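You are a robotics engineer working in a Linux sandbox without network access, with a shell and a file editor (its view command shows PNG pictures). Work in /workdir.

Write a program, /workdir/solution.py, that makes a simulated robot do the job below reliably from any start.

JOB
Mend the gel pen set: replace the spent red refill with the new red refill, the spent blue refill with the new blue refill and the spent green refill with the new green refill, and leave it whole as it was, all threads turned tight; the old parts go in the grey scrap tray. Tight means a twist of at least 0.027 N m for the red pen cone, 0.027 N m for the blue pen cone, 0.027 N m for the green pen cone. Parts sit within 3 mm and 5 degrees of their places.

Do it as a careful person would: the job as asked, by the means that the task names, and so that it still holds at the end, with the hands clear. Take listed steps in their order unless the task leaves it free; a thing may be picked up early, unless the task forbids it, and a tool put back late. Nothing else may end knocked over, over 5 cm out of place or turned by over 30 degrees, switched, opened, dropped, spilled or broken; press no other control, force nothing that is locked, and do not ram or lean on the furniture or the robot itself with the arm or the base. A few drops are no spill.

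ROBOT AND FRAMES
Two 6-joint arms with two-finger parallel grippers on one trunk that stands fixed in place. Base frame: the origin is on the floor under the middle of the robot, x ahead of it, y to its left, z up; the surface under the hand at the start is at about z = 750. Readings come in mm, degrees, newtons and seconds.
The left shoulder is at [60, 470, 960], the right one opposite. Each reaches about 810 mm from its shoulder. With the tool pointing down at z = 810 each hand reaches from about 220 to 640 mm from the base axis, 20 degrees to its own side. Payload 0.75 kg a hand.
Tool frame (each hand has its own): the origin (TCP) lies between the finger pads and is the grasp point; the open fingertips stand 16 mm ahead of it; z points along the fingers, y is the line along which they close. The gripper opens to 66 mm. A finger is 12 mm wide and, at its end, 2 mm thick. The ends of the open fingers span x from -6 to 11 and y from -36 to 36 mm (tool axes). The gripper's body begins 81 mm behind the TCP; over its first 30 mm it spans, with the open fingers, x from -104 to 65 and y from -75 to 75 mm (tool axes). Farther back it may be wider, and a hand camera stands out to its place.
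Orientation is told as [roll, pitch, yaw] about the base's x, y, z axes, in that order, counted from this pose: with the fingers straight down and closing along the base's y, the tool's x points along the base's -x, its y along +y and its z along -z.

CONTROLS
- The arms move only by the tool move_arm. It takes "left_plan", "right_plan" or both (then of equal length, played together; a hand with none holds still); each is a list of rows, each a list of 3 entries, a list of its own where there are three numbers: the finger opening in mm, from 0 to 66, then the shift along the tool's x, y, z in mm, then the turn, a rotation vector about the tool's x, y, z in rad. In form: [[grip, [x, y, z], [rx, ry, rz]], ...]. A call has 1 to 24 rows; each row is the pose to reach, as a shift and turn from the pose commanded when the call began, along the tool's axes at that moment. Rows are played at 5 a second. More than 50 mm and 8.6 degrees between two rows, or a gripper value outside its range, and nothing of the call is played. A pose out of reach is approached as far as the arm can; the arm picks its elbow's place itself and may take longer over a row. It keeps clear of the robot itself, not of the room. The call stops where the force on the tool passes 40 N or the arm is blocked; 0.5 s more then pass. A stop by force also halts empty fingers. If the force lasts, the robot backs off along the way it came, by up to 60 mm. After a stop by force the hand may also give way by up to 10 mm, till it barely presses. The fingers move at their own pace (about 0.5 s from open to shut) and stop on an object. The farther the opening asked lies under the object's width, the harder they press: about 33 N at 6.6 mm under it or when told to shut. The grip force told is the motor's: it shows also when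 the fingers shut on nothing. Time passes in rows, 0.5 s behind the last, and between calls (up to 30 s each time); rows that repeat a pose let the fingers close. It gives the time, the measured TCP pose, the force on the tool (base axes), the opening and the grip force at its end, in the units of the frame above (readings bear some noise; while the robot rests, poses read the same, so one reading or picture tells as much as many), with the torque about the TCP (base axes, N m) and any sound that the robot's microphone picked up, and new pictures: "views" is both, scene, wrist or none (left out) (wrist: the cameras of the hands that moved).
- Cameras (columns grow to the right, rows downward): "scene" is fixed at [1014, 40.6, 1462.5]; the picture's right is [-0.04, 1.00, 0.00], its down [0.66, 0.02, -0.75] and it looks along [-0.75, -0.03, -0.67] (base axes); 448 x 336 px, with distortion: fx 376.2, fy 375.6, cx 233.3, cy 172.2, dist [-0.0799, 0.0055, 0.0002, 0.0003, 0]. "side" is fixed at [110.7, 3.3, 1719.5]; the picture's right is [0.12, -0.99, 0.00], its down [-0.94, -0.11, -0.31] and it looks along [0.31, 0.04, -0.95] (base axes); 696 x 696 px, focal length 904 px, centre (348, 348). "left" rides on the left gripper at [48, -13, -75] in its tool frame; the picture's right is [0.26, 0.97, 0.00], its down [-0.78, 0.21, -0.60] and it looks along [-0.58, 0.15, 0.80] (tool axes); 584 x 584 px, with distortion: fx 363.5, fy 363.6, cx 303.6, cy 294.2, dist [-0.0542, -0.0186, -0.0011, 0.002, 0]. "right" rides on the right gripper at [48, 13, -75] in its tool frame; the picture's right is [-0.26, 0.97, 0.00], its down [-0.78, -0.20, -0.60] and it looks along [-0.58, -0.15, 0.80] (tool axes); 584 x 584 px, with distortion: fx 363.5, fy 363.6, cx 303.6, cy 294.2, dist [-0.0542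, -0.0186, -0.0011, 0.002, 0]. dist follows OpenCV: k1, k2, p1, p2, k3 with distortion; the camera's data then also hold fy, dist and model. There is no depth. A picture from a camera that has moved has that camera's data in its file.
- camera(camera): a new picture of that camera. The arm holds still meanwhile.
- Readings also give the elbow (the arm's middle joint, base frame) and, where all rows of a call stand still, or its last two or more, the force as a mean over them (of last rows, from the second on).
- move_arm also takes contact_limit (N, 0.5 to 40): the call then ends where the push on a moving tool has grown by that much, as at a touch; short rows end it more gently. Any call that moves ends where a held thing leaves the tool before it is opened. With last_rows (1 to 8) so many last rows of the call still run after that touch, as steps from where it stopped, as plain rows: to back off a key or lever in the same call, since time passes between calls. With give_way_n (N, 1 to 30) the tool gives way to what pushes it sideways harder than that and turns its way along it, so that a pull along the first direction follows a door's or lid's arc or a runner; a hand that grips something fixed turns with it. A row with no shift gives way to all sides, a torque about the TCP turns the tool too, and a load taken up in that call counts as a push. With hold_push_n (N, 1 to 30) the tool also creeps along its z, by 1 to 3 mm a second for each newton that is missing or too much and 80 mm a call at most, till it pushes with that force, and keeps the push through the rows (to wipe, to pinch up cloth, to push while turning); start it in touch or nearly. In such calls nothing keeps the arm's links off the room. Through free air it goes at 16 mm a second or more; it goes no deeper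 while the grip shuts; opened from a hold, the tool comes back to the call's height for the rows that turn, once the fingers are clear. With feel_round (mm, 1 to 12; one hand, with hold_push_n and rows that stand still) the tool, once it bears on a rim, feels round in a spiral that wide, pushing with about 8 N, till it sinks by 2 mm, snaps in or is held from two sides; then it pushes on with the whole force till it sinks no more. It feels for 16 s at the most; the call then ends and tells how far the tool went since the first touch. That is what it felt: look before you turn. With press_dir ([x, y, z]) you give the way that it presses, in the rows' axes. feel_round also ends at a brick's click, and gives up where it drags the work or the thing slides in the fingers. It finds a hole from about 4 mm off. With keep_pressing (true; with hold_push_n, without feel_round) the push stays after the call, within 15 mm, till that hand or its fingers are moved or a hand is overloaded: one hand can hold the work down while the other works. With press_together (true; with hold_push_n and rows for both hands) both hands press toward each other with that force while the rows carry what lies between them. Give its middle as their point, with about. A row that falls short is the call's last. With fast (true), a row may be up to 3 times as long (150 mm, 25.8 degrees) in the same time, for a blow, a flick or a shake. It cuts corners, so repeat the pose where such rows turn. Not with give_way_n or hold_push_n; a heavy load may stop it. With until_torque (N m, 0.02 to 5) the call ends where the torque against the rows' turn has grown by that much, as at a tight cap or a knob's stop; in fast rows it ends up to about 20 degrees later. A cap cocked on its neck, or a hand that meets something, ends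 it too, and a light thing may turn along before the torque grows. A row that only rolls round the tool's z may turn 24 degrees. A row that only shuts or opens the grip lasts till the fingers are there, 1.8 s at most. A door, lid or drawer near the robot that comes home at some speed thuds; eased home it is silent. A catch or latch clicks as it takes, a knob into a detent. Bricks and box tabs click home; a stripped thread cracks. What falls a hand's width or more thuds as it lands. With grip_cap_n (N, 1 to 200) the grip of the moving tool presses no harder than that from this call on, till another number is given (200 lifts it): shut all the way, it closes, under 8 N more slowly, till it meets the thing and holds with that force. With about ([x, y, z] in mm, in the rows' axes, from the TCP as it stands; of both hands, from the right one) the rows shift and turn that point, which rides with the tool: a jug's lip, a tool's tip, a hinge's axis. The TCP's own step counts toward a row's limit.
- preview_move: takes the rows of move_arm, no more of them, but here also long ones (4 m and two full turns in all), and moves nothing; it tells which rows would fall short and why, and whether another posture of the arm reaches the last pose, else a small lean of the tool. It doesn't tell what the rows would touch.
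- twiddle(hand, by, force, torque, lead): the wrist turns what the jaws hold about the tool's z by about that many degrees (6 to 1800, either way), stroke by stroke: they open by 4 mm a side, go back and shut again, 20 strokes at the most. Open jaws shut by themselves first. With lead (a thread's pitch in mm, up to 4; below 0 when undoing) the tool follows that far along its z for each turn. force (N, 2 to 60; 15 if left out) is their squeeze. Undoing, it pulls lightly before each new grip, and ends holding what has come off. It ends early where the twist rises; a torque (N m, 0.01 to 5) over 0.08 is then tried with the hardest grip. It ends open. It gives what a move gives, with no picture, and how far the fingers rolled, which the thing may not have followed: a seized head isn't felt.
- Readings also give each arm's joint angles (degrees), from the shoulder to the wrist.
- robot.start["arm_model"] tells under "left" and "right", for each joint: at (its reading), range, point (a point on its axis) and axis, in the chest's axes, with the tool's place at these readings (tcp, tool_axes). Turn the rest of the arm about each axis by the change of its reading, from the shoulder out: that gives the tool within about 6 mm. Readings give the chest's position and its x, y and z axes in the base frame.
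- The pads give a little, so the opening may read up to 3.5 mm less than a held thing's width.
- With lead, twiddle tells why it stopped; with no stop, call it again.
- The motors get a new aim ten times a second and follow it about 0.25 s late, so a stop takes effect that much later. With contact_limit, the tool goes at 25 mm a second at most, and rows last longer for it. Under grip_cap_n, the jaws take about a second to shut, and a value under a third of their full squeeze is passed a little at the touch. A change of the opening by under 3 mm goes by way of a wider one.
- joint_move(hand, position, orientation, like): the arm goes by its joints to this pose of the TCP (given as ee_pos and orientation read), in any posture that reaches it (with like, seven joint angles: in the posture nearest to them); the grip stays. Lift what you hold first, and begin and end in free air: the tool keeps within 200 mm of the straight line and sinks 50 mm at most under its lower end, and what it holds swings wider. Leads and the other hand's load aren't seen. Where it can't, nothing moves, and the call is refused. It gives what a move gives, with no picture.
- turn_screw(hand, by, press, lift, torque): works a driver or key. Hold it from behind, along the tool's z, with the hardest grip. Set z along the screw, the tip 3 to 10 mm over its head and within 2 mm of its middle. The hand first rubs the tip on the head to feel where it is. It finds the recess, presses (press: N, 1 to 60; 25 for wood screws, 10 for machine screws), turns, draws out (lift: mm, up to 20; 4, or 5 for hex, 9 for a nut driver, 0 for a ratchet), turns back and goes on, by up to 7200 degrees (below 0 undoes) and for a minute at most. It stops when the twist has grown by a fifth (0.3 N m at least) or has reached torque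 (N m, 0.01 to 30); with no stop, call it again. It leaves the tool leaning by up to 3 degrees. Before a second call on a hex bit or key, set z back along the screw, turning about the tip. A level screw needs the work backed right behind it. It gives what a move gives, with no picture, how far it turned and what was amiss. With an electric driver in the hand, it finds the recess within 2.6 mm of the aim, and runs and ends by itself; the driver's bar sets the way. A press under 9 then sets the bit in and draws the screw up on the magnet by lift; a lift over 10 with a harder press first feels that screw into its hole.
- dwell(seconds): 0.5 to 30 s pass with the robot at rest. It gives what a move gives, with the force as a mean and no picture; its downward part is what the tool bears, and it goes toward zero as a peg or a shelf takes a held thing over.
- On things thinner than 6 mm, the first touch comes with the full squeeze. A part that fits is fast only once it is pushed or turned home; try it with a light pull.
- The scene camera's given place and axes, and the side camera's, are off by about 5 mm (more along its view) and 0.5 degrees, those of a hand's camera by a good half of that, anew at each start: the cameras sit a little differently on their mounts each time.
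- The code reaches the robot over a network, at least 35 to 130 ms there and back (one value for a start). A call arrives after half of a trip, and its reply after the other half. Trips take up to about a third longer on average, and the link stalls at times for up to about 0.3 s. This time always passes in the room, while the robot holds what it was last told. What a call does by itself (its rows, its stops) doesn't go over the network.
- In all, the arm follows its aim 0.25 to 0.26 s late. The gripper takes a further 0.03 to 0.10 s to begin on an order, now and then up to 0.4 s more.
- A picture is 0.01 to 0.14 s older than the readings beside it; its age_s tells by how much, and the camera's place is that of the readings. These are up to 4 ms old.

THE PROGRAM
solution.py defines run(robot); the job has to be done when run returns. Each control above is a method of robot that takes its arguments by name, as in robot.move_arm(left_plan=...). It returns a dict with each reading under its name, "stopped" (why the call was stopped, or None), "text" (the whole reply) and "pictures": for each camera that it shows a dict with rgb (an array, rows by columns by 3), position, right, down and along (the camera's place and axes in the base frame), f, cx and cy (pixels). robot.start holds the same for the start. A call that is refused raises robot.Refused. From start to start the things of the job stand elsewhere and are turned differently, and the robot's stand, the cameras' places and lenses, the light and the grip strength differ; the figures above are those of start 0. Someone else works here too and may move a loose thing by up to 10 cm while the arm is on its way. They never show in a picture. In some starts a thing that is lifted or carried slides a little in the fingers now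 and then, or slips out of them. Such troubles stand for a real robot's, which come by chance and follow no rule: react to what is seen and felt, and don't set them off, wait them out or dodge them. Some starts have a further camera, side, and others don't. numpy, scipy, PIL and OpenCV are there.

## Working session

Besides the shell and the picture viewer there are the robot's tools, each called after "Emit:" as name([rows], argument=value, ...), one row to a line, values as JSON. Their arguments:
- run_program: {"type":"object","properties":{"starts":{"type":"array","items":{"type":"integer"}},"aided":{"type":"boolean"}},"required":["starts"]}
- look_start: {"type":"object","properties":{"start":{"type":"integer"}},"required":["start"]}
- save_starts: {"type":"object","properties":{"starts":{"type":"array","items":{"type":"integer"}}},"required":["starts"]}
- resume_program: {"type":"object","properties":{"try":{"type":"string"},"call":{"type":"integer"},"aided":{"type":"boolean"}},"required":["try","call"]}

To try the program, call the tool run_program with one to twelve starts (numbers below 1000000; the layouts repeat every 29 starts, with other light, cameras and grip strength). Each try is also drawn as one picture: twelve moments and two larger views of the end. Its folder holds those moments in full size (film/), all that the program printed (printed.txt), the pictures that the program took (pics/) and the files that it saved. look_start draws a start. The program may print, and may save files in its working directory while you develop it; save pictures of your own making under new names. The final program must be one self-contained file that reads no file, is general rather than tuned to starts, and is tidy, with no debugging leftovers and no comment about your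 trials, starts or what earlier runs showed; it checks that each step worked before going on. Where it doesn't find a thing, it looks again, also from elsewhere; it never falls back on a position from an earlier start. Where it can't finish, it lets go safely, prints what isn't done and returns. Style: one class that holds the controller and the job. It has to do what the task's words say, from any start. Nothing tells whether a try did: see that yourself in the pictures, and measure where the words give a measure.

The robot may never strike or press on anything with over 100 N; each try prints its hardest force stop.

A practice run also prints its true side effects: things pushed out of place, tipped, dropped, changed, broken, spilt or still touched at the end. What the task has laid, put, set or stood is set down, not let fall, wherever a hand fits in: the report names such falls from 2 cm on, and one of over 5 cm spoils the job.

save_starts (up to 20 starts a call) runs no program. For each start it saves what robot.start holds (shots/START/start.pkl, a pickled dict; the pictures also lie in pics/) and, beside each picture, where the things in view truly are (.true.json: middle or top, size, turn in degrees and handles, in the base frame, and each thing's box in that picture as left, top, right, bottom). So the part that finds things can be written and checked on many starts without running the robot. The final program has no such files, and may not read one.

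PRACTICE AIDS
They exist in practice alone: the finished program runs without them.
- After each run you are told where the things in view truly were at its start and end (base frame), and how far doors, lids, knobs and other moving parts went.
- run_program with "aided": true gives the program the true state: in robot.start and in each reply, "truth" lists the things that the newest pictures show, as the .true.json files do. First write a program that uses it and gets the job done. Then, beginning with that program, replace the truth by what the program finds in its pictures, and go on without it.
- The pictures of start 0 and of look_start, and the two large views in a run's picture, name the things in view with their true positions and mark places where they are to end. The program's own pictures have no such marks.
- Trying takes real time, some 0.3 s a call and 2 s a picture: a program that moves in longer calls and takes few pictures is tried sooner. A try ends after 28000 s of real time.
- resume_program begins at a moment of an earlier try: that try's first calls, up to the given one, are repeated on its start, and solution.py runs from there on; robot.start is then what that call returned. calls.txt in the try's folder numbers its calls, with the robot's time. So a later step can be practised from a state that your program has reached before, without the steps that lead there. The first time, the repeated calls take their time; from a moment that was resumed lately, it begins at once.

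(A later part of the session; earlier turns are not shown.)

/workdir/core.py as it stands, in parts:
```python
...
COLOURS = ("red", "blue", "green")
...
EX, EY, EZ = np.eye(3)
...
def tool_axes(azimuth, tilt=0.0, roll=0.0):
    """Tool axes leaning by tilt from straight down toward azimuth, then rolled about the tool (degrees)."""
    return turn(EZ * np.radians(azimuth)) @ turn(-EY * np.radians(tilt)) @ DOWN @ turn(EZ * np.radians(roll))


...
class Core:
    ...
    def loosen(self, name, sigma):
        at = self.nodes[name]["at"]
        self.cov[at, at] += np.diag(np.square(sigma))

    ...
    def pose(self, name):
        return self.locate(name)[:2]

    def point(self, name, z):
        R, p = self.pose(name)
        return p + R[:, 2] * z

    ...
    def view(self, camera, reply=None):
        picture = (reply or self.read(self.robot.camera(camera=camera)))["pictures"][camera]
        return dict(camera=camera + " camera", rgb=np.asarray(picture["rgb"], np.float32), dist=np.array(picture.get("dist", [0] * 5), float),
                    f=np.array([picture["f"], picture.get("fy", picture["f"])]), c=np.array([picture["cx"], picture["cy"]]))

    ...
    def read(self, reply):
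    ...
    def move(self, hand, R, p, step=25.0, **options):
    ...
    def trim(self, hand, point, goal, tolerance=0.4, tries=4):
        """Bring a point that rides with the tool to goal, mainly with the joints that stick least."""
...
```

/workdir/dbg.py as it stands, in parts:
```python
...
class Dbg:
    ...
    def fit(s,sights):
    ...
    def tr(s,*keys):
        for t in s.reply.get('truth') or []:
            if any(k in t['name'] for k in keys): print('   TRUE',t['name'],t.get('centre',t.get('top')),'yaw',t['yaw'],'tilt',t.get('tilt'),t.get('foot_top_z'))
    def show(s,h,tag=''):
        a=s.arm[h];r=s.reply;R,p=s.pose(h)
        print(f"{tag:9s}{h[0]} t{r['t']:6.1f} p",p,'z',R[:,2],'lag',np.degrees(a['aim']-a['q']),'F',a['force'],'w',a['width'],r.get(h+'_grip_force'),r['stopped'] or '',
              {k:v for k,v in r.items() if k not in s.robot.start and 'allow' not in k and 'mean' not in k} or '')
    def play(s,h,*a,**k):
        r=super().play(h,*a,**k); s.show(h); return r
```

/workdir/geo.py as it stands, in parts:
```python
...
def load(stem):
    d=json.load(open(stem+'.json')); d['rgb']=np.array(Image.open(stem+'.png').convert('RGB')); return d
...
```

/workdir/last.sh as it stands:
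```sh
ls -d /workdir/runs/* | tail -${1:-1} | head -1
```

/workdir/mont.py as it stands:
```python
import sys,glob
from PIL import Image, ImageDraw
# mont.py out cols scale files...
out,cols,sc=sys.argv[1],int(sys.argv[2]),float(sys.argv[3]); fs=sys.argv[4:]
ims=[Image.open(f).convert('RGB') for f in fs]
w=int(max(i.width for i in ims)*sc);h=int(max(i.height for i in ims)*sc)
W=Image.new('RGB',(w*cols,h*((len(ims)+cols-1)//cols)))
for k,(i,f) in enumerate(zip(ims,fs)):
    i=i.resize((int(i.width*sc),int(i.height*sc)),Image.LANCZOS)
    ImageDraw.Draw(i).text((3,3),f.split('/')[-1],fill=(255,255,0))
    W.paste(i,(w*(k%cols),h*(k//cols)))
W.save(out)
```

```bash
cd /workdir && cat > solution.py <<'EOF'
import sys; sys.path.insert(0,'/workdir')
from dbg import *
class X(Dbg,Core): pass
def run(robot):
    s=X(robot); sp=s.spread
    s.nodes,s.cov,s.arm=pickle.load(open('/workdir/runs/008_start0/state.pkl','rb'))
    R=tool_axes(-90)
    Rr,pr=s.pose('right'); s.move('right',Rr,pr-EZ*9,learn=False)
    s.move('left',R,np.array([330.,130,960])); s.move('left',R,np.array([330.,130,800])); s.view('left'); s.tr('red pen')
    for z in (792,789,787):
        s.move('left',R,np.array([330.,130,z]),learn=False); s.view('left'); s.tr('red pen cap')
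    s.play('left',[],grip=26,hold=3); s.view('left'); s.tr('red pen cap')
    s.move('left',R,np.array([330.,130,860]));s.view('left'); s.tr('red pen cap')
    s.move('left',R,np.array([400.,130,960]))
    s.loosen('red barrel',sp([1,1,3],[.5,.5,0]))
    things=['stand']+[c+' barrel' for c in COLOURS]
    def look(*hs): return s.fit([(s.view(h),things) for h in hs])
    s.move('left',R,np.array([460.,100,935])); look('left','right'); s.tr('red')
    G=s.point('red barrel',130)+EX*0; print(G)
    s.move('left',R,G,step=8); look('left'); s.trim('left',s.pose('left')[1],G); look('left','right'); s.tr('red')
    pickle.dump((s.nodes,s.cov,s.arm),open('state.pkl','wb'))
    for k in range(4):
        r=robot.twiddle(hand='left',by=-270,force=15,lead=-1.0); print(r['text']); s.read(r); s.show('left')
        s.view('right'); s.tr('red')
    s.view('left')
EOF
```

```text
(no output)
```

Emit:
resume_program(try="008_start0", call=52, aided=true)

```text
start 0: the program crashed; ended at 52 s after 13 calls; force stops 0; side effects: gel red is still touched; picture: runs/009_start0/film.png
truly, at the start (base frame, mm): red pen barrel middle [460.0, 100.0, 827.0], turned -90.0 degrees; new red refill middle [400.0, 200.0, 823.0], turned -90.0 degrees; blue pen barrel middle [460.0, 30.0, 827.0], turned -90.0 degrees; new blue refill middle [400.0, 300.0, 823.0], turned -90.0 degrees; green pen barrel middle [460.0, -40.0, 827.0], turned -90.0 degrees; new green refill middle [400.0, 250.0, 823.0], turned -90.0 degrees; red pen cone middle [460.0, 100.0, 890.0], turned -90.0 degrees; red pen cap middle [460.0, 99.0, 897.0], turned -90.0 degrees; blue pen cone middle [460.0, 30.0, 890.0], turned -90.0 degrees; blue pen cap middle [460.0, 29.0, 897.0], turned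 -90.0 degrees; green pen cone middle [460.0, -40.0, 890.0], turned -90.0 degrees; green pen cap middle [460.0, -41.0, 897.0], turned -90.0 degrees; spent red refill middle [460.0, 100.0, 839.0], turned -90.0 degrees; spent blue refill middle [460.0, 30.0, 839.0], turned -90.0 degrees; spent green refill middle [460.0, -40.0, 839.0], turned -90.0 degrees; grey scrap tray top [390.0, -205.0, 763.0], turned -90.0 degrees
truly, at the end (base frame, mm): red pen barrel middle [475.0, 89.0, 828.0], turned -87.0 degrees; new red refill middle [400.0, 200.0, 823.0], turned -90.0 degrees; blue pen barrel middle [470.0, 20.0, 827.0], turned -92.0 degrees; new blue refill middle [400.0, 300.0, 823.0], turned -90.0 degrees; green pen barrel middle [467.0, -50.0, 827.0], turned -93.0 degrees; new green refill middle [400.0, 250.0, 823.0], turned -90.0 degrees; red pen cone middle [477.0, 89.0, 890.0], turned -87.0 degrees; red pen cap middle [347.0, 114.0, 764.0], turned -157.0 degrees; blue pen cone middle [470.0, 20.0, 890.0], turned -92.0 degrees; blue pen cap middle [470.0, 19.0, 897.0], turned -92.0 degrees; green pen cone middle [467.0, -50.0, 890.0], turned -93.0 degrees; green pen cap middle [467.0, -52.0, 897.0], turned -93.0 degrees; spent red refill middle [475.0, 90.0, 839.0], turned -87.0 degrees; spent blue refill middle [470.0, 20.0, 839.0], turned -92.0 degrees; spent green refill middle [467.0, -50.0, 839.0], turned -93.0 degrees; grey scrap tray top [390.0, -205.0, 763.0], turned -90.0 degrees
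 the other arm; short by 4.0 mm and 0.0 degrees)'}
   TRUE red pen barrel [472.0, 92.0, 827.0] yaw -89.0 tilt 2 [767.0, 888.0]
   TRUE red pen cone [474.0, 92.0, 890.0] yaw -89.0 tilt 2 [880.0, 899.0]
   TRUE red pen cap [339.0, 135.0, 851.0] yaw -87.0 tilt 1 [832.0, 869.0]
         l t  46.1 p [338.97 136.54 860.51] z [ 0.02 -0.01 -1.  ] lag [ -2.02  11.77   3.38  -1.33 -12.73   2.18] F [ 0.2  6.3 17.7] w 10.9 33.2  {'left hand out of reach, approached as far as the arm can': 'row 2 (row 2: the arm would meet the other arm; short by 16.0 mm and 1.0 degrees)'}
   TRUE red pen cap [339.0, 135.0, 850.0] yaw -87.0 tilt 2 [831.0, 868.0]
         l t  47.6 p [333.87 135.12 860.  ] z [ 0.02 -0.01 -1.  ] lag [ -1.48  12.42   2.86  -1.07 -12.89   2.17] F [-5.6 10.  18.8] w 10.9 33.5  
   TRUE red pen cap [333.0, 134.0, 849.0] yaw -87.0 tilt 1 [830.0, 868.0]
         l t  49.2 p [334.17 135.33 859.4 ] z [ 0.02 -0.01 -1.  ] lag [ -1.58  12.49   3.02  -0.94 -13.34   2.21] F [-5.7  9.4 18.3] w 10.9 33.4  
   TRUE red pen cap [334.0, 134.0, 848.0] yaw -87.0 tilt 1 [830.0, 867.0]
         l t  51.5 p [332.87 135.54 860.  ] z [ 0.01 -0.01 -1.  ] lag [ -1.51  12.6    2.97  -0.82 -13.6    2.41] F [-1.2  0.9  2.9] w 25.4 0.0  
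   TRUE red pen cap [347.0, 114.0, 764.0] yaw -157.0 tilt 90 [755.0, 773.0]
Traceback (most recent call last):
  File "solution.py", line 13, in run
    s.move('left',R,np.array([330.,130,860]));s.view('left'); s.tr('red pen cap')
    ~~~~~~^^^^^^^^^^^^^^^^^^^^^^^^^^^^^^^^^^^
  File "/workdir/core.py", line 343, in move
    self.follow(hand, path, **options)
    ~~~~~~~~~~~^^^^^^^^^^^^^^^^^^^^^^^
  File "/workdir/core.py", line 329, in follow
    self.play(hand, aims, **options)
    ~~~~~~~~~^^^^^^^^^^^^^^^^^^^^^^^
  File "/workdir/dbg.py", line 26, in play
    r=super().play(h,*a,**k); s.show(h); return r
  File "/workdir/core.py", line 315, in play
    self.read(self.robot.move_arm(**{hand + "_plan": rows}, **options))
              ~~~~~~~~~~~~~~~~~~~^^^^^^^^^^^^^^^^^^^^^^^^^^^^^^^^^^^^^
Refused: row 1 steps farther than a row can; nothing moved
```

View /workdir/runs/009_start0/film.png

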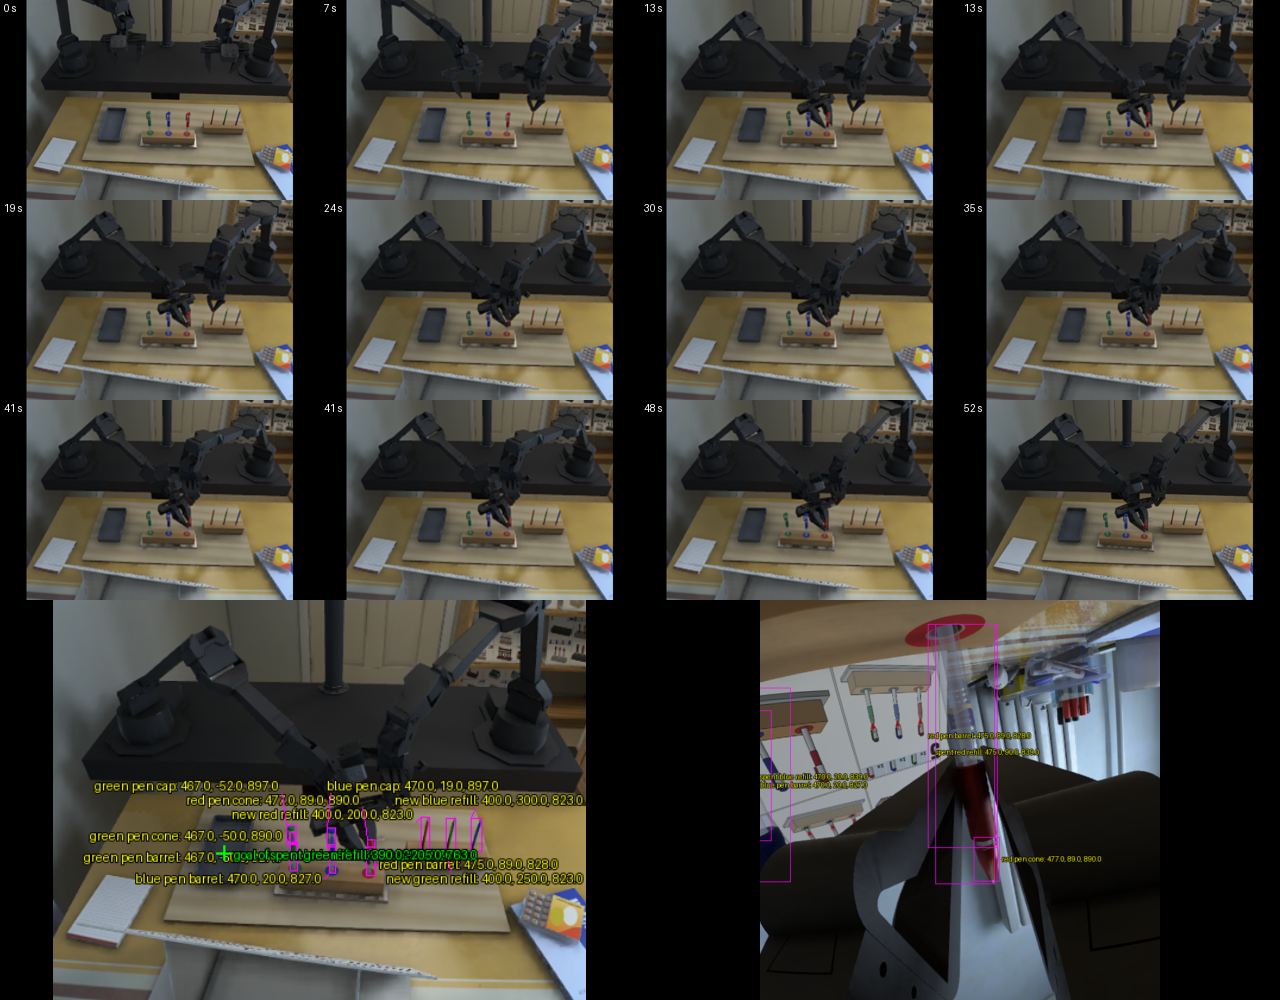

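```bash
cd /workdir && head -12 runs/009_start0/printed.txt | cut -c1-330; ls runs/009_start0/film
```

```text
         r t  41.4 p [455.2   99.42 861.17] z [ 0.83  0.48 -0.29] lag [ 0.15  0.28 -0.38  0.16  0.4  -0.05] F [-4.7 -9.   4.5] w 10.1 33.0  
         l t  43.4 p [328.54 130.12 958.9 ] z [-0. -0. -1.] lag [-0.16 -1.25  0.58 -0.27 -0.33 -0.46] F [ 7.2 -8.8 -0.1] w 10.9 33.3  
         l t  45.0 p [339.28 136.34 861.51] z [ 0.02 -0.01 -1.  ] lag [-1.09  7.23  2.56 -0.65 -8.11  1.08] F [-3.2  9.1 18.9] w 10.9 33.1  {'left hand out of reach, approached as far as the arm can': 'row 5 (row 5: the arm would meet the other arm; short by 4.0 mm and 0.0 degrees)'}
   TRUE red pen barrel [472.0, 92.0, 827.0] yaw -89.0 tilt 2 [767.0, 888.0]
   TRUE red pen cone [474.0, 92.0, 890.0] yaw -89.0 tilt 2 [880.0, 899.0]
   TRUE red pen cap [339.0, 135.0, 851.0] yaw -87.0 tilt 1 [832.0, 869.0]
         l t  46.1 p [338.97 136.54 860.51] z [ 0.02 -0.01 -1.  ] lag [ -2.02  11.77   3.38  -1.33 -12.73   2.18] F [ 0.2  6.3 17.7] w 10.9 33.2  {'left hand out of reach, approached as far as the arm can': 'row 2 (row 2: the arm would meet the other arm; short by 16.0 mm and 1.0 degrees)'}
   TRUE red pen cap [339.0, 135.0, 850.0] yaw -87.0 tilt 2 [831.0, 868.0]
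         l t  47.6 p [333.87 135.12 860.  ] z [ 0.02 -0.01 -1.  ] lag [ -1.48  12.42   2.86  -1.07 -12.89   2.17] F [-5.6 10.  18.8] w 10.9 33.5  
   TRUE red pen cap [333.0, 134.0, 849.0] yaw -87.0 tilt 1 [830.0, 868.0]
         l t  49.2 p [334.17 135.33 859.4 ] z [ 0.02 -0.01 -1.  ] lag [ -1.58  12.49   3.02  -0.94 -13.34   2.21] F [-5.7  9.4 18.3] w 10.9 33.4  
   TRUE red pen cap [334.0, 134.0, 848.0] yaw -87.0 tilt 1 [830.0, 867.0]
00_0s.png
01_7s.png
02_13s.png
03_13s.png
04_19s.png
05_24s.png
06_30s.png
07_35s.png
08_41s.png
09_41s.png
10_48s.png
11_52s.png
```

```bash
cd /workdir && cat > solution.py <<'EOF'
import sys; sys.path.insert(0,'/workdir')
from dbg import *
class X(Dbg,Core): pass
def run(robot):
    s=X(robot); sp=s.spread
    s.nodes,s.cov,s.arm=pickle.load(open('/workdir/runs/008_start0/state.pkl','rb'))
    R=tool_axes(-90); P=np.array([280.,250,0])
    Rr,pr=s.pose('right'); s.move('right',Rr,pr-EZ*9,learn=False)
    s.move('left',R,P+960*EZ); s.move('left',R,P+800*EZ); s.view('left'); s.tr('red pen cap')
    for z in (792,789,787):
        s.move('left',R,P+z*EZ,learn=False); s.view('left'); s.tr('red pen cap')
    s.play('left',[],grip=26,hold=3); s.view('left'); s.tr('red pen cap')
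    s.move('left',R,P+860*EZ);s.view('left'); s.tr('red pen cap')
    s.move('left',R,P+960*EZ); s.move('left',R,np.array([440.,130,960]))
    s.loosen('red barrel',sp([1,1,3],[.5,.5,0]))
    things=['stand']+[c+' barrel' for c in COLOURS]
    def look(*hs): return s.fit([(s.view(h),things) for h in hs])
    s.move('left',R,np.array([460.,100,935])); look('left','right'); s.tr('red')
    G=s.point('red barrel',130)+EX*0; print(G)
    s.move('left',R,G,step=8); look('left'); s.trim('left',s.pose('left')[1],G); look('left','right'); s.tr('red')
    pickle.dump((s.nodes,s.cov,s.arm),open('state.pkl','wb'))
    for k in range(4):
        r=robot.twiddle(hand='left',by=-270,force=15,lead=-1.0); print(r['text']); s.read(r)
        s.view('right'); s.tr('red pen','spent red')
    s.view('left')
EOF
```

```text
(no output)
```

Emit:
resume_program(try="008_start0", call=52, aided=true)

```text
start 0: the program ran to its end; ended at 246 s after 36 calls; force stops 0; side effects: gel red is still touched; picture: runs/010_start0/film.png
truly, at the start (base frame, mm): red pen barrel middle [460.0, 100.0, 827.0], turned -90.0 degrees; new red refill middle [400.0, 200.0, 823.0], turned -90.0 degrees; blue pen barrel middle [460.0, 30.0, 827.0], turned -90.0 degrees; new blue refill middle [400.0, 300.0, 823.0], turned -90.0 degrees; green pen barrel middle [460.0, -40.0, 827.0], turned -90.0 degrees; new green refill middle [400.0, 250.0, 823.0], turned -90.0 degrees; red pen cone middle [460.0, 100.0, 890.0], turned -90.0 degrees; red pen cap middle [460.0, 99.0, 897.0], turned -90.0 degrees; blue pen cone middle [460.0, 30.0, 890.0], turned -90.0 degrees; blue pen cap middle [460.0, 29.0, 897.0], turned -90.0 degrees; green pen cone middle [460.0, -40.0, 890.0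], turned -90.0 degrees; green pen cap middle [460.0, -41.0, 897.0], turned -90.0 degrees; spent red refill middle [460.0, 100.0, 839.0], turned -90.0 degrees; spent blue refill middle [460.0, 30.0, 839.0], turned -90.0 degrees; spent green refill middle [460.0, -40.0, 839.0], turned -90.0 degrees; grey scrap tray top [390.0, -205.0, 763.0], turned -90.0 degrees
truly, at the end (base frame, mm): red pen barrel middle [463.0, 107.0, 828.0], turned -76.0 degrees; new red refill middle [400.0, 200.0, 823.0], turned -90.0 degrees; blue pen barrel middle [461.0, 36.0, 827.0], turned -91.0 degrees; new blue refill middle [400.0, 300.0, 823.0], turned -90.0 degrees; green pen barrel middle [461.0, -34.0, 827.0], turned -91.0 degrees; new green refill middle [400.0, 250.0, 823.0], turned -90.0 degrees; red pen cone middle [464.0, 109.0, 893.0], turned -179.0 degrees; red pen cap middle [279.0, 248.0, 777.0], turned -89.0 degrees; blue pen cone middle [461.0, 36.0, 890.0], turned -91.0 degrees; blue pen cap middle [461.0, 34.0, 897.0], turned -91.0 degrees; green pen cone middle [461.0, -34.0, 890.0], turned -91.0 degrees; green pen cap middle [461.0, -36.0, 897.0], turned -91.0 degrees; spent red refill middle [463.0, 108.0, 840.0], turned -78.0 degrees; spent blue refill middle [461.0, 36.0, 839.0], turned -91.0 degrees; spent green refill middle [461.0, -34.0, 839.0], turned -91.0 degrees; grey scrap tray top [390.0, -205.0, 763.0], turned -90.0 degrees
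ed: -238.0
strokes: 5
stopped: the arm has no room for the strokes
   TRUE red pen barrel [463.0, 106.0, 828.0] yaw -75.0 tilt 2 [767.0, 889.0]
   TRUE red pen cone [465.0, 108.0, 892.0] yaw -53.0 tilt 2 [882.0, 902.0]
   TRUE red pen cap [279.0, 248.0, 777.0] yaw -89.0 tilt 0 [759.0, 796.0]
   TRUE spent red refill [463.0, 107.0, 840.0] yaw -77.0 tilt 2 [775.0, 904.0]
t: 181.0
left_ee_pos: [463.6, 108.8, 899.8]
left_orientation: [2.0, 1.9, 111.0]
left_force: [7.1, -6.0, 2.0]
left_ft_torque: [0.09, 0.18, -0.02]
left_width: 8.8
left_grip_force: 18.3
left_joint angles: [40.9, 41.3, 0.0, 57.7, 2.7, 80.3, 151.4]
left_elbow: [246.1, 311.4, 1148.2]
right_ee_pos: [457.2, 100.8, 862.7]
right_orientation: [6.8, -74.2, 22.4]
right_force: [0.0, -0.6, -1.0]
right_ft_torque: [-0.04, -0.05, -0.01]
right_width: 10.0
right_grip_force: 32.7
right_joint angles: [64.2, 55.0, 0.0, 68.9, -111.4, 36.2, 128.4]
right_elbow: [182.5, -221.4, 1083.5]
chest position: [0.1, -0.1, 960.0]
chest axes: [[1.0, 0.0, 0.0], [0.0, 1.0, 0.0], [0.0, 0.0, 1.0]]
fingers rolled: -35.0
strokes: 3
stopped: the arm has no room for the strokes
   TRUE red pen barrel [463.0, 107.0, 828.0] yaw -76.0 tilt 2 [768.0, 889.0]
   TRUE red pen cone [465.0, 108.0, 893.0] yaw -19.0 tilt 2 [883.0, 902.0]
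   TRUE red pen cap [279.0, 248.0, 777.0] yaw -89.0 tilt 0 [759.0, 796.0]
   TRUE spent red refill [463.0, 107.0, 840.0] yaw -78.0 tilt 2 [776.0, 904.0]
t: 246.2
left_ee_pos: [463.6, 107.9, 901.6]
left_orientation: [2.3, 2.3, 109.6]
left_force: [2.9, -3.1, 0.6]
left_mean force: [2.32, -2.34, 0.82]
left_ft_torque: [0.18, 0.15, -0.04]
left_width: 36.6
left_grip_force: 0.1
left_joint angles: [40.7, 41.2, 0.0, 57.5, 3.2, 80.4, 149.8]
left_elbow: [242.9, 310.1, 1148.4]
right_ee_pos: [456.7, 102.0, 862.5]
right_orientation: [4.8, -74.2, 24.5]
right_force: [-0.6, -1.5, 0.0]
right_mean force: [-0.8, -2.18, -0.12]
right_ft_torque: [-0.06, -0.05, 0.06]
right_width: 10.0
right_grip_force: 32.7
right_joint angles: [64.3, 55.0, 0.0, 68.7, -111.1, 36.1, 127.6]
right_elbow: [181.0, -220.3, 1084.5]
chest position: [0.1, -0.1, 960.0]
chest axes: [[1.0, 0.0, 0.0], [0.0, 1.0, 0.0], [0.0, 0.0, 1.0]]
fingers rolled: -202.0
strokes: 5
   TRUE red pen barrel [463.0, 107.0, 828.0] yaw -76.0 tilt 2 [768.0, 889.0]
   TRUE red pen cone [464.0, 109.0, 893.0] yaw -179.0 tilt 2 [884.0, 903.0]
   TRUE red pen cap [279.0, 248.0, 777.0] yaw -89.0 tilt 0 [759.0, 796.0]
   TRUE spent red refill [463.0, 108.0, 840.0] yaw -78.0 tilt 2 [776.0, 904.0]
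```

```bash
cd /workdir && cut -c1-260 runs/010_start0/printed.txt | head -70
```

```text
         r t  41.4 p [455.3   99.21 861.27] z [ 0.83  0.48 -0.29] lag [ 0.17  0.32 -0.44  0.2   0.4  -0.09] F [-5.5 -8.5  4.1] w 10.1 32.9  
         l t  44.2 p [278.11 250.65 960.97] z [ 0.01 -0.01 -1.  ] lag [-0.14 -0.58  0.32 -0.29 -0.09 -0.45] F [ 6.5 -6.1  0.8] w 10.9 32.9  
         l t  46.4 p [279.59 251.24 799.8 ] z [ 0. -0. -1.] lag [ 0.06  0.63  0.28 -0.01  0.01 -0.2 ] F [ 1.1 -0.9  3.9] w 10.9 33.1  
   TRUE red pen cap [279.0, 250.0, 789.0] yaw -89.0 tilt 0 [771.0, 808.0]
         l t  47.5 p [278.33 249.1  792.13] z [-0. -0. -1.] lag [ 0.01  0.58 -0.23 -0.13 -0.28 -0.13] F [-4.6  3.8  2.6] w 10.9 33.3  
   TRUE red pen cap [277.0, 248.0, 781.0] yaw -89.0 tilt 0 [763.0, 800.0]
         l t  48.7 p [279.93 249.48 789.51] z [ 0.  0. -1.] lag [ 0.26  0.6  -0.2  -0.22 -0.27  0.09] F [-3.7  3.9  2.9] w 10.9 32.7  
   TRUE red pen cap [279.0, 249.0, 779.0] yaw -89.0 tilt 0 [760.0, 797.0]
         l t  49.8 p [280.3  248.47 787.99] z [ 0. -0. -1.] lag [ 0.17  0.63  0.64 -0.13 -0.25 -0.21] F [-0.2 -0.8  7.3] w 10.9 32.9  
   TRUE red pen cap [279.0, 248.0, 778.0] yaw -89.0 tilt 0 [759.0, 796.0]
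         l t  51.3 p [279.8  249.28 786.89] z [-0. -0. -1.] lag [ 0.12  0.43  0.63 -0.1  -0.32  0.01] F [ 0.4 -0.5  2.7] w 25.8 0.0  
   TRUE red pen cap [279.0, 248.0, 777.0] yaw -89.0 tilt 0 [759.0, 796.0]
         l t  52.8 p [279.61 250.55 861.05] z [ 0. -0. -1.] lag [ 0.1  -0.62 -0.3  -0.02  0.16  0.41] F [ 0.7 -0.3 -7.1] w 25.8 0.1  
   TRUE red pen cap [279.0, 248.0, 777.0] yaw -89.0 tilt 0 [759.0, 796.0]
         l t  54.5 p [279.32 250.96 960.97] z [ 0. -0. -1.] lag [ 0.1  -0.36 -0.49 -0.04  0.25  0.04] F [ 0.7 -0.6 -4.5] w 25.8 0.2  
         l t  57.1 p [439.19 128.69 955.09] z [-0.01  0.   -1.  ] lag [ 0.11  0.18 -0.13  0.01  0.05  0.05] F [-9.5  9.  -3.3] w 25.8 0.1  
         l t  58.3 p [460.29  98.97 932.3 ] z [-0.01  0.01 -1.  ] lag [-0.13 -0.35  0.83  0.12 -0.6  -0.08] F [-10.7  10.2  -3.3] w 25.8 0.0  
  fit001 {'stand': 59, 'red barrel': 33, 'blue barrel': 33, 'green barrel': 20} {'left': [-0.33, 0.41, -0.69, 1.0, 0.48, 2.47], 'right': [0.19, -0.1, -0.01, 1.11, -0.21, -2.87]}
   TRUE red pen barrel [461.0, 102.0, 828.0] yaw -87.0 tilt 1 [767.0, 888.0]
   TRUE new red refill [400.0, 200.0, 823.0] yaw -90.0 tilt 0 [759.0, 887.0]
   TRUE red pen cone [462.0, 103.0, 890.0] yaw -87.0 tilt 1 [880.0, 900.0]
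   TRUE red pen cap [279.0, 248.0, 777.0] yaw -89.0 tilt 0 [759.0, 796.0]
   TRUE spent red refill [461.0, 102.0, 839.0] yaw -87.0 tilt 1 [775.0, 903.0]
[461.14 102.18 896.08]
         l t  60.5 p [462.78 102.8  896.4 ] z [ 0. -0. -1.] lag [-0.04  0.02  1.14 -0.16 -0.65  0.07] F [ 1.7 -2.3  3.8] w 25.8 0.1  
  fit002 {'stand': 35, 'red barrel': 11, 'blue barrel': 30, 'green barrel': 13} {'left': [-0.33, 0.34, -0.48, 0.99, 0.35, 2.54]}
         l t  61.6 p [461.9  103.42 895.03] z [-0. -0. -1.] lag [-0.39 -0.03  1.04 -0.29 -0.15 -0.13] F [-1.4  2.7  1.2] w 25.8 0.1  
         l t  62.6 p [461.4  102.62 895.02] z [-0.   -0.01 -1.  ] lag [-0.3  -1.31  0.77 -0.26 -0.37 -0.35] F [13.  -9.8  1.2] w 25.8 0.0  
         l t  63.6 p [461.4  102.62 895.22] z [-0.   -0.01 -1.  ] lag [-0.3  -1.44  0.79 -0.3  -0.4  -0.25] F [ 3.3 -1.1 -2.9] w 25.8 0.0  
         l t  64.7 p [461.2  102.62 895.32] z [-0.   -0.01 -1.  ] lag [-0.29 -1.39  0.73 -0.3  -0.38 -0.24] F [ 12.6 -10.5   1. ] w 25.8 0.1  
  fit003 {'stand': 55, 'red barrel': 26, 'blue barrel': 33, 'green barrel': 14} {'left': [-0.33, 0.29, -0.42, 0.98, 0.27, 2.47], 'right': [0.19, -0.09, -0.02, 1.1, -0.17, -2.84]}
   TRUE red pen barrel [461.0, 102.0, 828.0] yaw -87.0 tilt 1 [767.0, 888.0]
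   TRUE new red refill [400.0, 200.0, 823.0] yaw -90.0 tilt 0 [759.0, 887.0]
   TRUE red pen cone [462.0, 103.0, 890.0] yaw -87.0 tilt 1 [880.0, 900.0]
   TRUE red pen cap [279.0, 248.0, 777.0] yaw -89.0 tilt 0 [759.0, 796.0]
   TRUE spent red refill [461.0, 103.0, 839.0] yaw -87.0 tilt 1 [775.0, 903.0]
t: 105.0
left_ee_pos: [464.5, 105.6, 895.0]
left_orientation: [1.6, 2.1, 111.8]
left_force: [1.0, -1.7, -0.3]
left_mean force: [1.3, -1.31, -0.22]
left_ft_torque: [-0.02, -0.1, 0.02]
left_width: 16.7
left_grip_force: 0.1
left_joint angles: [41.1, 41.8, 0.0, 57.7, 2.5, 79.3, 152.4]
left_elbow: [241.7, 308.9, 1145.7]
right_ee_pos: [457.4, 101.0, 862.9]
right_orientation: [8.1, -74.2, 21.2]
right_force: [-1.6, -1.4, 0.3]
right_mean force: [-1.26, -1.52, 0.47]
right_ft_torque: [-0.05, -0.05, 0.03]
right_width: 10.0
right_grip_force: 32.8
right_joint angles: [64.2, 54.9, 0.0, 69.0, -111.6, 36.0, 128.9]
right_elbow: [182.5, -221.4, 1083.5]
chest position: [0.1, -0.1, 960.0]
chest axes: [[1.0, 0.0, 0.0], [0.0, 1.0, 0.0], [0.0, 0.0, 1.0]]
fingers rolled: -125.0
strokes: 4
stopped: it turns too hard, or the strokes slip, at about 2.06 N m
   TRUE red pen barrel [463.0, 106.0, 829.0] yaw -74.0 tilt 2 [768.0, 890.0]
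   TRUE red pen cone [465.0, 108.0, 892.0] yaw 71.0 tilt 2 [882.0, 902.0]
   TRUE red pen cap [279.0, 248.0, 777.0] yaw -89.0 tilt 0 [759.0, 796.0]
   TRUE spent red refill [463.0, 107.0, 840.0] yaw -75.0 tilt 2 [776.0, 904.0]
t: 153.0
left_ee_pos: [464.0, 107.4, 898.5]
left_orientation: [1.6, 2.1, 110.7]
left_force: [-2.1, 1.1, 0.8]
left_ft_torque: [-0.01, -0.22, -0.03]
left_width: 8.8
```

```bash
cd /workdir && ls runs/010_start0/pics | grep png | tr '\n' ' '; cat runs/010_start0/calls.txt | tail -22 | tr '\n' ';'; cd runs/010_start0/pics; python3 ../../../mont.py /workdir/m.png 3 0.8 $(ls *.png | tail -9 | sed -n '2p;3p;4p;5p;8p;9p')
```

```text
060_right.png 065_left.png 067_left.png 069_left.png 071_left.png 073_left.png 076_left.png 081_left.png 082_right.png 084_left.png 090_left.png 091_right.png 094_right.png 097_right.png 100_right.png 103_right.png 104_left.png 67 54.5 s move_arm;68 57.1 s move_arm;69 58.3 s move_arm;70 58.4 s camera;71 58.5 s camera;72 60.5 s move_arm;73 60.5 s camera;74 61.6 s move_arm;75 62.6 s move_arm;76 63.6 s move_arm;77 64.7 s move_arm;78 64.8 s camera;79 64.8 s camera;80 105.0 s twiddle;81 105.1 s camera;82 153.0 s twiddle;83 153.1 s camera;84 181.0 s twiddle;85 181.1 s camera;86 246.2 s twiddle;87 246.3 s camera;88 246.4 s camera;
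```

View /workdir/m.png

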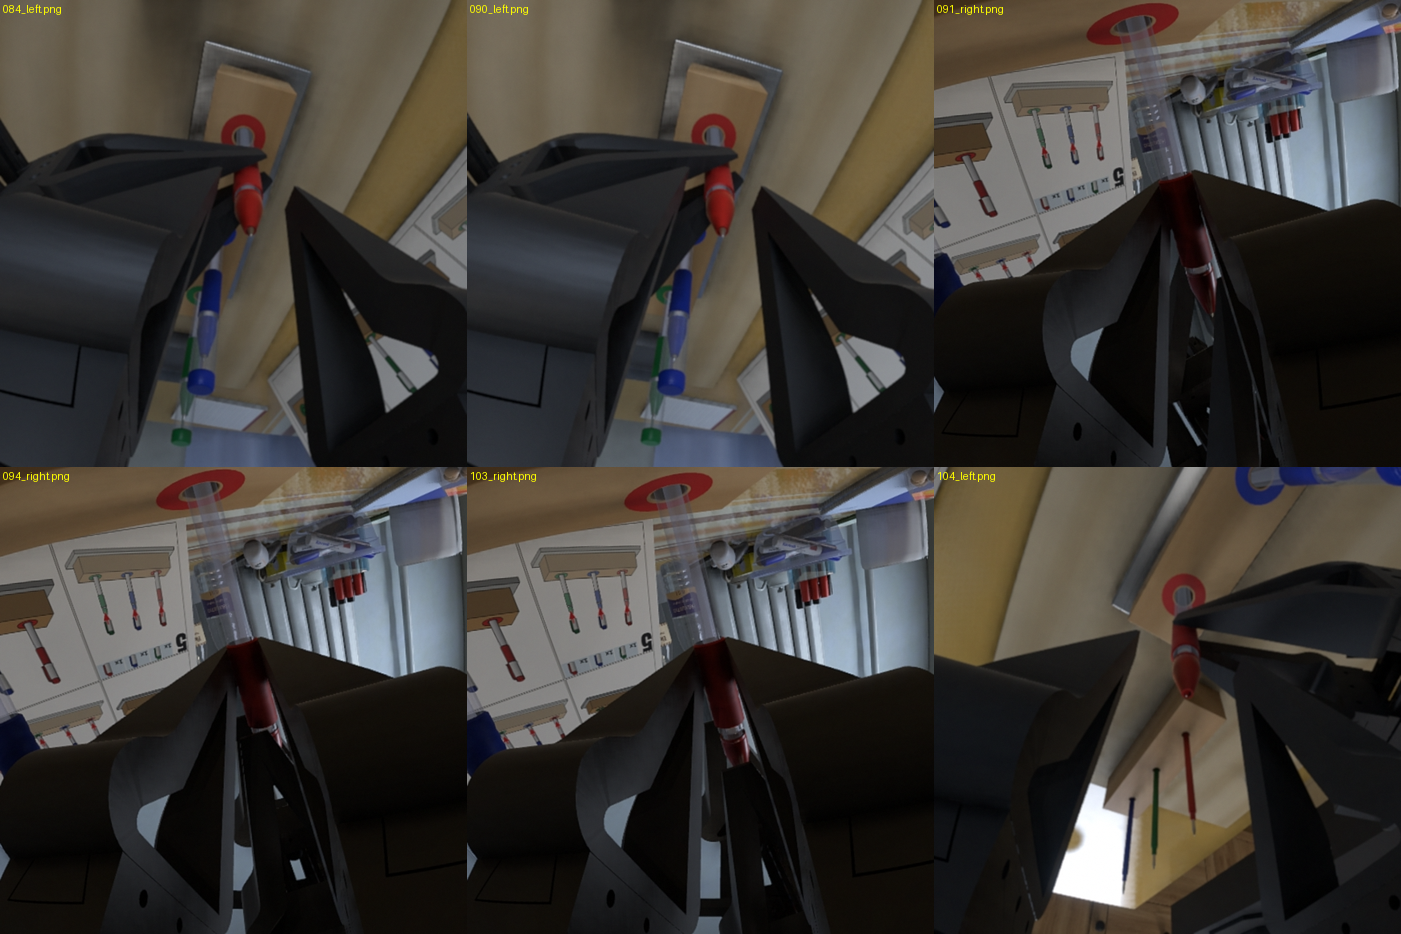

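```bash
cd /workdir && cat > solution.py <<'EOF'
import sys; sys.path.insert(0,'/workdir')
from dbg import *
class X(Dbg,Core):
    def roll(s,h,deg,grip=None,step=22.5,**k):
        n=int(np.ceil(abs(deg)/step)); a=s.arm[h]['aim']
        r=s.play(h,[a+np.radians([0,0,0,0,0,deg])*(i+1)/n for i in range(n)],grip=grip,**k); print('      T',r[h+'_ft_torque'],r['right_ft_torque'])
def run(robot):
    s=X(robot); sp=s.spread
    s.nodes,s.cov,s.arm=pickle.load(open('/workdir/runs/010_start0/state.pkl','rb'))
    s.roll('left',-10,grip=18)
    for k in range(8):
        s.play('left',[],grip=0,hold=2,grip_cap_n=15)
        s.roll('left',-180); s.view('right'); s.tr('red pen cone','red pen barrel')
        if k==7: break
        s.play('left',[],grip=18,hold=1)
        s.roll('left',180)
    pickle.dump((s.nodes,s.cov,s.arm),open('state.pkl','wb'))
    R,p=s.pose('left')
    for z in (4,8,30):
        s.move('left',R,p+z*EZ,learn=False); s.view('right'); s.tr('red pen cone','red pen barrel','spent red')
    s.view('left')
EOF
```

```text
(no output)
```

Emit:
resume_program(try="010_start0", call=79, aided=true)

```text
start 0: the program ran to its end; ended at 126 s after 46 calls; force stops 0; side effects: gel red is still touched; picture: runs/011_start0/film.png
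truly, at the start (base frame, mm): red pen barrel middle [460.0, 100.0, 827.0], turned -90.0 degrees; new red refill middle [400.0, 200.0, 823.0], turned -90.0 degrees; blue pen barrel middle [460.0, 30.0, 827.0], turned -90.0 degrees; new blue refill middle [400.0, 300.0, 823.0], turned -90.0 degrees; green pen barrel middle [460.0, -40.0, 827.0], turned -90.0 degrees; new green refill middle [400.0, 250.0, 823.0], turned -90.0 degrees; red pen cone middle [460.0, 100.0, 890.0], turned -90.0 degrees; red pen cap middle [460.0, 99.0, 897.0], turned -90.0 degrees; blue pen cone middle [460.0, 30.0, 890.0], turned -90.0 degrees; blue pen cap middle [460.0, 29.0, 897.0], turned -90.0 degrees; green pen cone middle [460.0, -40.0, 890.0], turned -90.0 degrees; green pen cap middle [460.0, -41.0, 897.0], turned -90.0 degrees; spent red refill middle [460.0, 100.0, 839.0], turned -90.0 degrees; spent blue refill middle [460.0, 30.0, 839.0], turned -90.0 degrees; spent green refill middle [460.0, -40.0, 839.0], turned -90.0 degrees; grey scrap tray top [390.0, -205.0, 763.0], turned -90.0 degrees
truly, at the end (base frame, mm): red pen barrel middle [465.0, 102.0, 828.0], turned -79.0 degrees; new red refill middle [400.0, 200.0, 823.0], turned -90.0 degrees; blue pen barrel middle [471.0, 33.0, 827.0], turned -92.0 degrees; new blue refill middle [400.0, 300.0, 823.0], turned -90.0 degrees; green pen barrel middle [478.0, -37.0, 827.0], turned -91.0 degrees; new green refill middle [400.0, 250.0, 823.0], turned -90.0 degrees; red pen cone middle [466.0, 102.0, 890.0], turned -79.0 degrees; red pen cap middle [279.0, 248.0, 777.0], turned -89.0 degrees; blue pen cone middle [471.0, 33.0, 890.0], turned -92.0 degrees; blue pen cap middle [471.0, 31.0, 897.0], turned -92.0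 degrees; green pen cone middle [479.0, -37.0, 890.0], turned -91.0 degrees; green pen cap middle [479.0, -38.0, 897.0], turned -91.0 degrees; spent red refill middle [466.0, 102.0, 839.0], turned -82.0 degrees; spent blue refill middle [471.0, 33.0, 839.0], turned -92.0 degrees; spent green refill middle [478.0, -37.0, 839.0], turned -91.0 degrees; grey scrap tray top [390.0, -205.0, 763.0], turned -90.0 degrees
2 -0.5  -0.63  0.73] F [-4.2  7.7 -1.6] w 18.4 0.0  
      T [-0.03, 0.03, 0.05] [0.0, -0.23, -0.13]
         l t 112.0 p [467.71 109.02 905.04] z [ 0.01 -0.02 -1.  ] lag [-1.23 -0.26  0.51 -0.37 -0.32  0.04] F [-5.2  8.  -2.6] w 0.1 11.0  
         l t 114.4 p [461.01 102.92 905.23] z [ 0.   -0.02 -1.  ] lag [-0.34 -0.29  0.6  -0.19 -0.68 -3.7 ] F [-1.1  4.4  2.7] w 0.1 11.0  
      T [-0.78, 0.11, -0.61] [0.84, -0.31, 0.44]
   TRUE red pen barrel [467.0, 100.0, 828.0] yaw -80.0 tilt 2 [767.0, 888.0]
   TRUE red pen cone [469.0, 99.0, 890.0] yaw -80.0 tilt 2 [880.0, 900.0]
         l t 115.5 p [458.3  100.22 905.32] z [-0.   -0.02 -1.  ] lag [-0.05 -0.33  0.69  0.1  -0.83 -3.34] F [-4.4  6.6  1.3] w 17.1 0.1  
         l t 117.9 p [473.41 112.6  906.27] z [ 0.02 -0.02 -1.  ] lag [-1.71 -0.27  0.77 -0.91 -0.07  0.65] F [ 6.8 -1.3  1.9] w 17.1 0.1  
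      T [0.2, 0.16, 0.06] [-0.11, -0.09, -0.11]
         l t 119.5 p [467.9  107.51 906.14] z [ 0.01 -0.02 -1.  ] lag [-1.09 -0.34  0.87 -0.48 -0.4   0.01] F [-5.9  8.6 -1.4] w 0.6 0.0  
         l t 122.0 p [460.8  102.63 905.42] z [ 0.   -0.02 -1.  ] lag [-0.39 -0.34  0.73  0.03 -0.81 -3.87] F [-2.7  4.3  2.7] w 0.1 25.1  
      T [-0.71, 0.09, -0.61] [0.86, -0.31, 0.42]
   TRUE red pen barrel [466.0, 101.0, 828.0] yaw -80.0 tilt 2 [767.0, 888.0]
   TRUE red pen cone [468.0, 99.0, 890.0] yaw -80.0 tilt 2 [880.0, 900.0]
         l t 123.2 p [460.22 105.84 906.55] z [-0.   -0.01 -1.  ] lag [-0.47 -1.41 -0.05 -0.33 -0.43 -2.18] F [-3.4  6.5 -5.8] w 0.1 25.5  
   TRUE red pen barrel [466.0, 101.0, 828.0] yaw -80.0 tilt 2 [767.0, 888.0]
   TRUE red pen cone [468.0, 99.0, 890.0] yaw -80.0 tilt 2 [880.0, 900.0]
   TRUE spent red refill [467.0, 101.0, 839.0] yaw -82.0 tilt 2 [775.0, 903.0]
         l t 124.3 p [461.01 104.54 909.93] z [-0.   -0.01 -1.  ] lag [-0.37 -1.51  0.01 -0.37 -0.07 -0.21] F [ 0.9  0.2 -6.1] w 0.1 26.2  
   TRUE red pen barrel [466.0, 101.0, 828.0] yaw -79.0 tilt 1 [767.0, 888.0]
   TRUE red pen cone [467.0, 101.0, 890.0] yaw -79.0 tilt 1 [880.0, 900.0]
   TRUE spent red refill [466.0, 101.0, 839.0] yaw -82.0 tilt 1 [775.0, 903.0]
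         l t 125.6 p [458.79 101.68 930.73] z [-0.01 -0.01 -1.  ] lag [-0.1  -1.8   0.31 -0.07 -0.32 -0.31] F [ 1.5 -1.  -5.4] w 0.1 25.5  
   TRUE red pen barrel [465.0, 102.0, 828.0] yaw -79.0 tilt 1 [767.0, 888.0]
   TRUE red pen cone [466.0, 102.0, 890.0] yaw -79.0 tilt 1 [880.0, 900.0]
   TRUE spent red refill [466.0, 102.0, 839.0] yaw -82.0 tilt 0 [775.0, 903.0]
```

```bash
cd /workdir; sed -e 's/z \[[^]]*\]//' -e 's/  */ /g' $(./last.sh)/printed.txt | cut -c1-200 | grep -v -A1 'w 1[78]\.' | grep -v '^--' | head -60
```

```text
 T [-0.57, -0.01, -0.52] [0.58, 0.06, 0.65]
 l t 67.5 p [465.41 109.14 896.54] lag [-1.06 -1.33 0.84 -0.43 -0.91 -1.48] F [ 5.8 -1.4 0. ] w 0.0 16.9 
 l t 69.9 p [458.5 101.53 897.81] lag [-0.12 -1.16 0.77 -0.02 -0.89 -4.01] F [1.7 1.4 0. ] w 0.0 16.5 
 T [-0.68, -0.15, -0.61] [0.79, 0.04, 0.46]
 TRUE red pen barrel [467.0, 98.0, 828.0] yaw -85.0 tilt 2 [767.0, 888.0]
 TRUE red pen cone [469.0, 97.0, 890.0] yaw -85.0 tilt 3 [880.0, 900.0]
 l t 71.0 p [455.9 99.34 899.11] lag [ 0.18 -1.09 0.9 0.14 -1.18 -3.23] F [-4.5 5.3 -1.2] w 15.4 0.1 
 l t 73.5 p [473.01 114.82 899.96] lag [-1.9 -0.88 0.67 -0.81 -0.28 0.74] F [ 6.3 0.3 -1.8] w 17.2 0.1 
 T [0.07, 0.07, 0.07] [-0.13, 0.02, -0.06]
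 l t 74.9 p [467.31 109.12 899.75] lag [-1.11 -0.86 0.59 -0.64 -0.34 0.2 ] F [ 7. -1.7 -1. ] w 0.0 0.1 
 l t 77.3 p [457.2 101.54 900.01] lag [-0.1 -0.76 0.47 0.19 -0.91 -4.73] F [-3.6 6.6 -1.4] w 0.0 0.1 
 T [-0.85, 0.18, -0.79] [1.12, -0.29, 0.59]
 TRUE red pen barrel [466.0, 100.0, 828.0] yaw -80.0 tilt 3 [767.0, 888.0]
 TRUE red pen cone [468.0, 99.0, 890.0] yaw -80.0 tilt 3 [880.0, 900.0]
 l t 78.2 p [454.99 98.63 900.6 ] lag [ 0.21 -0.72 0.5 0.39 -0.86 -3.75] F [0.1 1.9 0.4] w 17.2 0.1 
 T [0.06, -0.17, 0.03] [-0.1, -0.05, -0.05]
 l t 82.0 p [466.91 108.52 902.54] lag [-1.11 -0.68 0.81 -0.44 -0.63 0.07] F [-5.6 7.7 -3.8] w 0.5 0.1 
 l t 84.5 p [457.9 101.34 902.21] lag [-0.16 -0.65 0.68 0.24 -1.02 -4.68] F [-4.8 7.1 0.8] w 0.4 0.0 
 T [-0.9, 0.24, -0.76] [1.15, -0.35, 0.56]
 TRUE red pen barrel [466.0, 101.0, 828.0] yaw -80.0 tilt 3 [767.0, 888.0]
 TRUE red pen cone [468.0, 99.0, 890.0] yaw -79.0 tilt 3 [880.0, 900.0]
 l t 85.6 p [456.39 98.53 902.99] lag [ 0.1 -0.59 0.72 0.42 -0.85 -3.75] F [-1.2 3.1 1.2] w 17.2 0.1 
 T [0.24, 0.12, 0.05] [-0.12, -0.04, -0.06]
 l t 89.4 p [466.91 109.02 903.05] lag [-1.09 -0.47 0.52 -0.6 -0.44 0.22] F [-5. 8. -3.2] w 0.9 0.0 
 l t 91.8 p [459.4 101.83 903.21] lag [-0.27 -0.62 0.83 0.15 -0.99 -4.57] F [-5. 8.2 1.4] w 0.2 25.7 
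 T [-1.07, 0.21, -0.73] [1.23, -0.5, 0.46]
 TRUE red pen barrel [465.0, 101.0, 828.0] yaw -79.0 tilt 2 [767.0, 888.0]
 TRUE red pen cone [467.0, 99.0, 890.0] yaw -79.0 tilt 3 [880.0, 900.0]
 l t 93.0 p [456.6 99.53 903.9 ] lag [ 0.03 -0.49 0.72 0.36 -1.03 -3.91] F [-0.5 1.7 3.6] w 17.3 0.0 
 T [0.22, 0.16, 0.03] [-0.17, -0.02, -0.04]
 l t 96.8 p [467.2 107.31 904.24] lag [-1.03 -0.44 0.69 -0.44 -0.26 -0.25] F [ 7.9 -2.3 2.6] w 0.1 26.0 
 l t 99.2 p [459.4 101.63 902.81] lag [-0.27 -0.48 0.48 0.2 -0.57 -4.59] F [0.4 3. 1.7] w 0.1 25.8 
 T [-0.79, 0.26, -0.75] [1.12, -0.5, 0.42]
 TRUE red pen barrel [466.0, 101.0, 828.0] yaw -79.0 tilt 2 [767.0, 888.0]
 TRUE red pen cone [467.0, 99.0, 890.0] yaw -79.0 tilt 3 [880.0, 900.0]
 l t 100.3 p [456.69 99.33 903.4 ] lag [ 0.02 -0.49 0.62 0.42 -0.85 -3.84] F [-0.6 1.1 1.6] w 17.1 0.2 
 T [-0.04, -0.11, 0.01] [-0.08, 0.0, -0.03]
 l t 104.4 p [468.3 108.82 903.94] lag [-1.25 -0.45 0.65 -0.37 -0.26 0.02] F [10.6 -6. 5.6] w 0.8 0.1 
 l t 106.8 p [458.4 100.93 903.5 ] lag [-0.18 -0.45 0.57 0.28 -0.76 -5.01] F [-2.9 4. 0.6] w 0.5 0.0 
 T [-0.93, -0.2, -0.74] [1.05, -0.13, 0.54]
 TRUE red pen barrel [465.0, 102.0, 828.0] yaw -79.0 tilt 3 [767.0, 888.0]
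 TRUE red pen cone [467.0, 100.0, 890.0] yaw -79.0 tilt 3 [880.0, 900.0]
 l t 108.0 p [456.6 99.43 904.3 ] lag [ 0.04 -0.37 0.58 0.35 -0.88 -4.09] F [-2.6 3.6 3.4] w 17.7 0.2 
 T [-0.03, 0.03, 0.05] [0.0, -0.23, -0.13]
 l t 112.0 p [467.71 109.02 905.04] lag [-1.23 -0.26 0.51 -0.37 -0.32 0.04] F [-5.2 8. -2.6] w 0.1 11.0 
 l t 114.4 p [461.01 102.92 905.23] lag [-0.34 -0.29 0.6 -0.19 -0.68 -3.7 ] F [-1.1 4.4 2.7] w 0.1 11.0 
 T [-0.78, 0.11, -0.61] [0.84, -0.31, 0.44]
 TRUE red pen barrel [467.0, 100.0, 828.0] yaw -80.0 tilt 2 [767.0, 888.0]
 TRUE red pen cone [469.0, 99.0, 890.0] yaw -80.0 tilt 2 [880.0, 900.0]
 l t 115.5 p [458.3 100.22 905.32] lag [-0.05 -0.33 0.69 0.1 -0.83 -3.34] F [-4.4 6.6 1.3] w 17.1 0.1 
 T [0.2, 0.16, 0.06] [-0.11, -0.09, -0.11]
 l t 119.5 p [467.9 107.51 906.14] lag [-1.09 -0.34 0.87 -0.48 -0.4 0.01] F [-5.9 8.6 -1.4] w 0.6 0.0 
 l t 122.0 p [460.8 102.63 905.42] lag [-0.39 -0.34 0.73 0.03 -0.81 -3.87] F [-2.7 4.3 2.7] w 0.1 25.1 
 T [-0.71, 0.09, -0.61] [0.86, -0.31, 0.42]
 TRUE red pen barrel [466.0, 101.0, 828.0] yaw -80.0 tilt 2 [767.0, 888.0]
 TRUE red pen cone [468.0, 99.0, 890.0] yaw -80.0 tilt 2 [880.0, 900.0]
 l t 123.2 p [460.22 105.84 906.55] lag [-0.47 -1.41 -0.05 -0.33 -0.43 -2.18] F [-3.4 6.5 -5.8] w 0.1 25.5 
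 TRUE red pen barrel [466.0, 101.0, 828.0] yaw -80.0 tilt 2 [767.0, 888.0]
 TRUE red pen cone [468.0, 99.0, 890.0] yaw -80.0 tilt 2 [880.0, 900.0]
 TRUE spent red refill [467.0, 101.0, 839.0] yaw -82.0 tilt 2 [775.0, 903.0]
```

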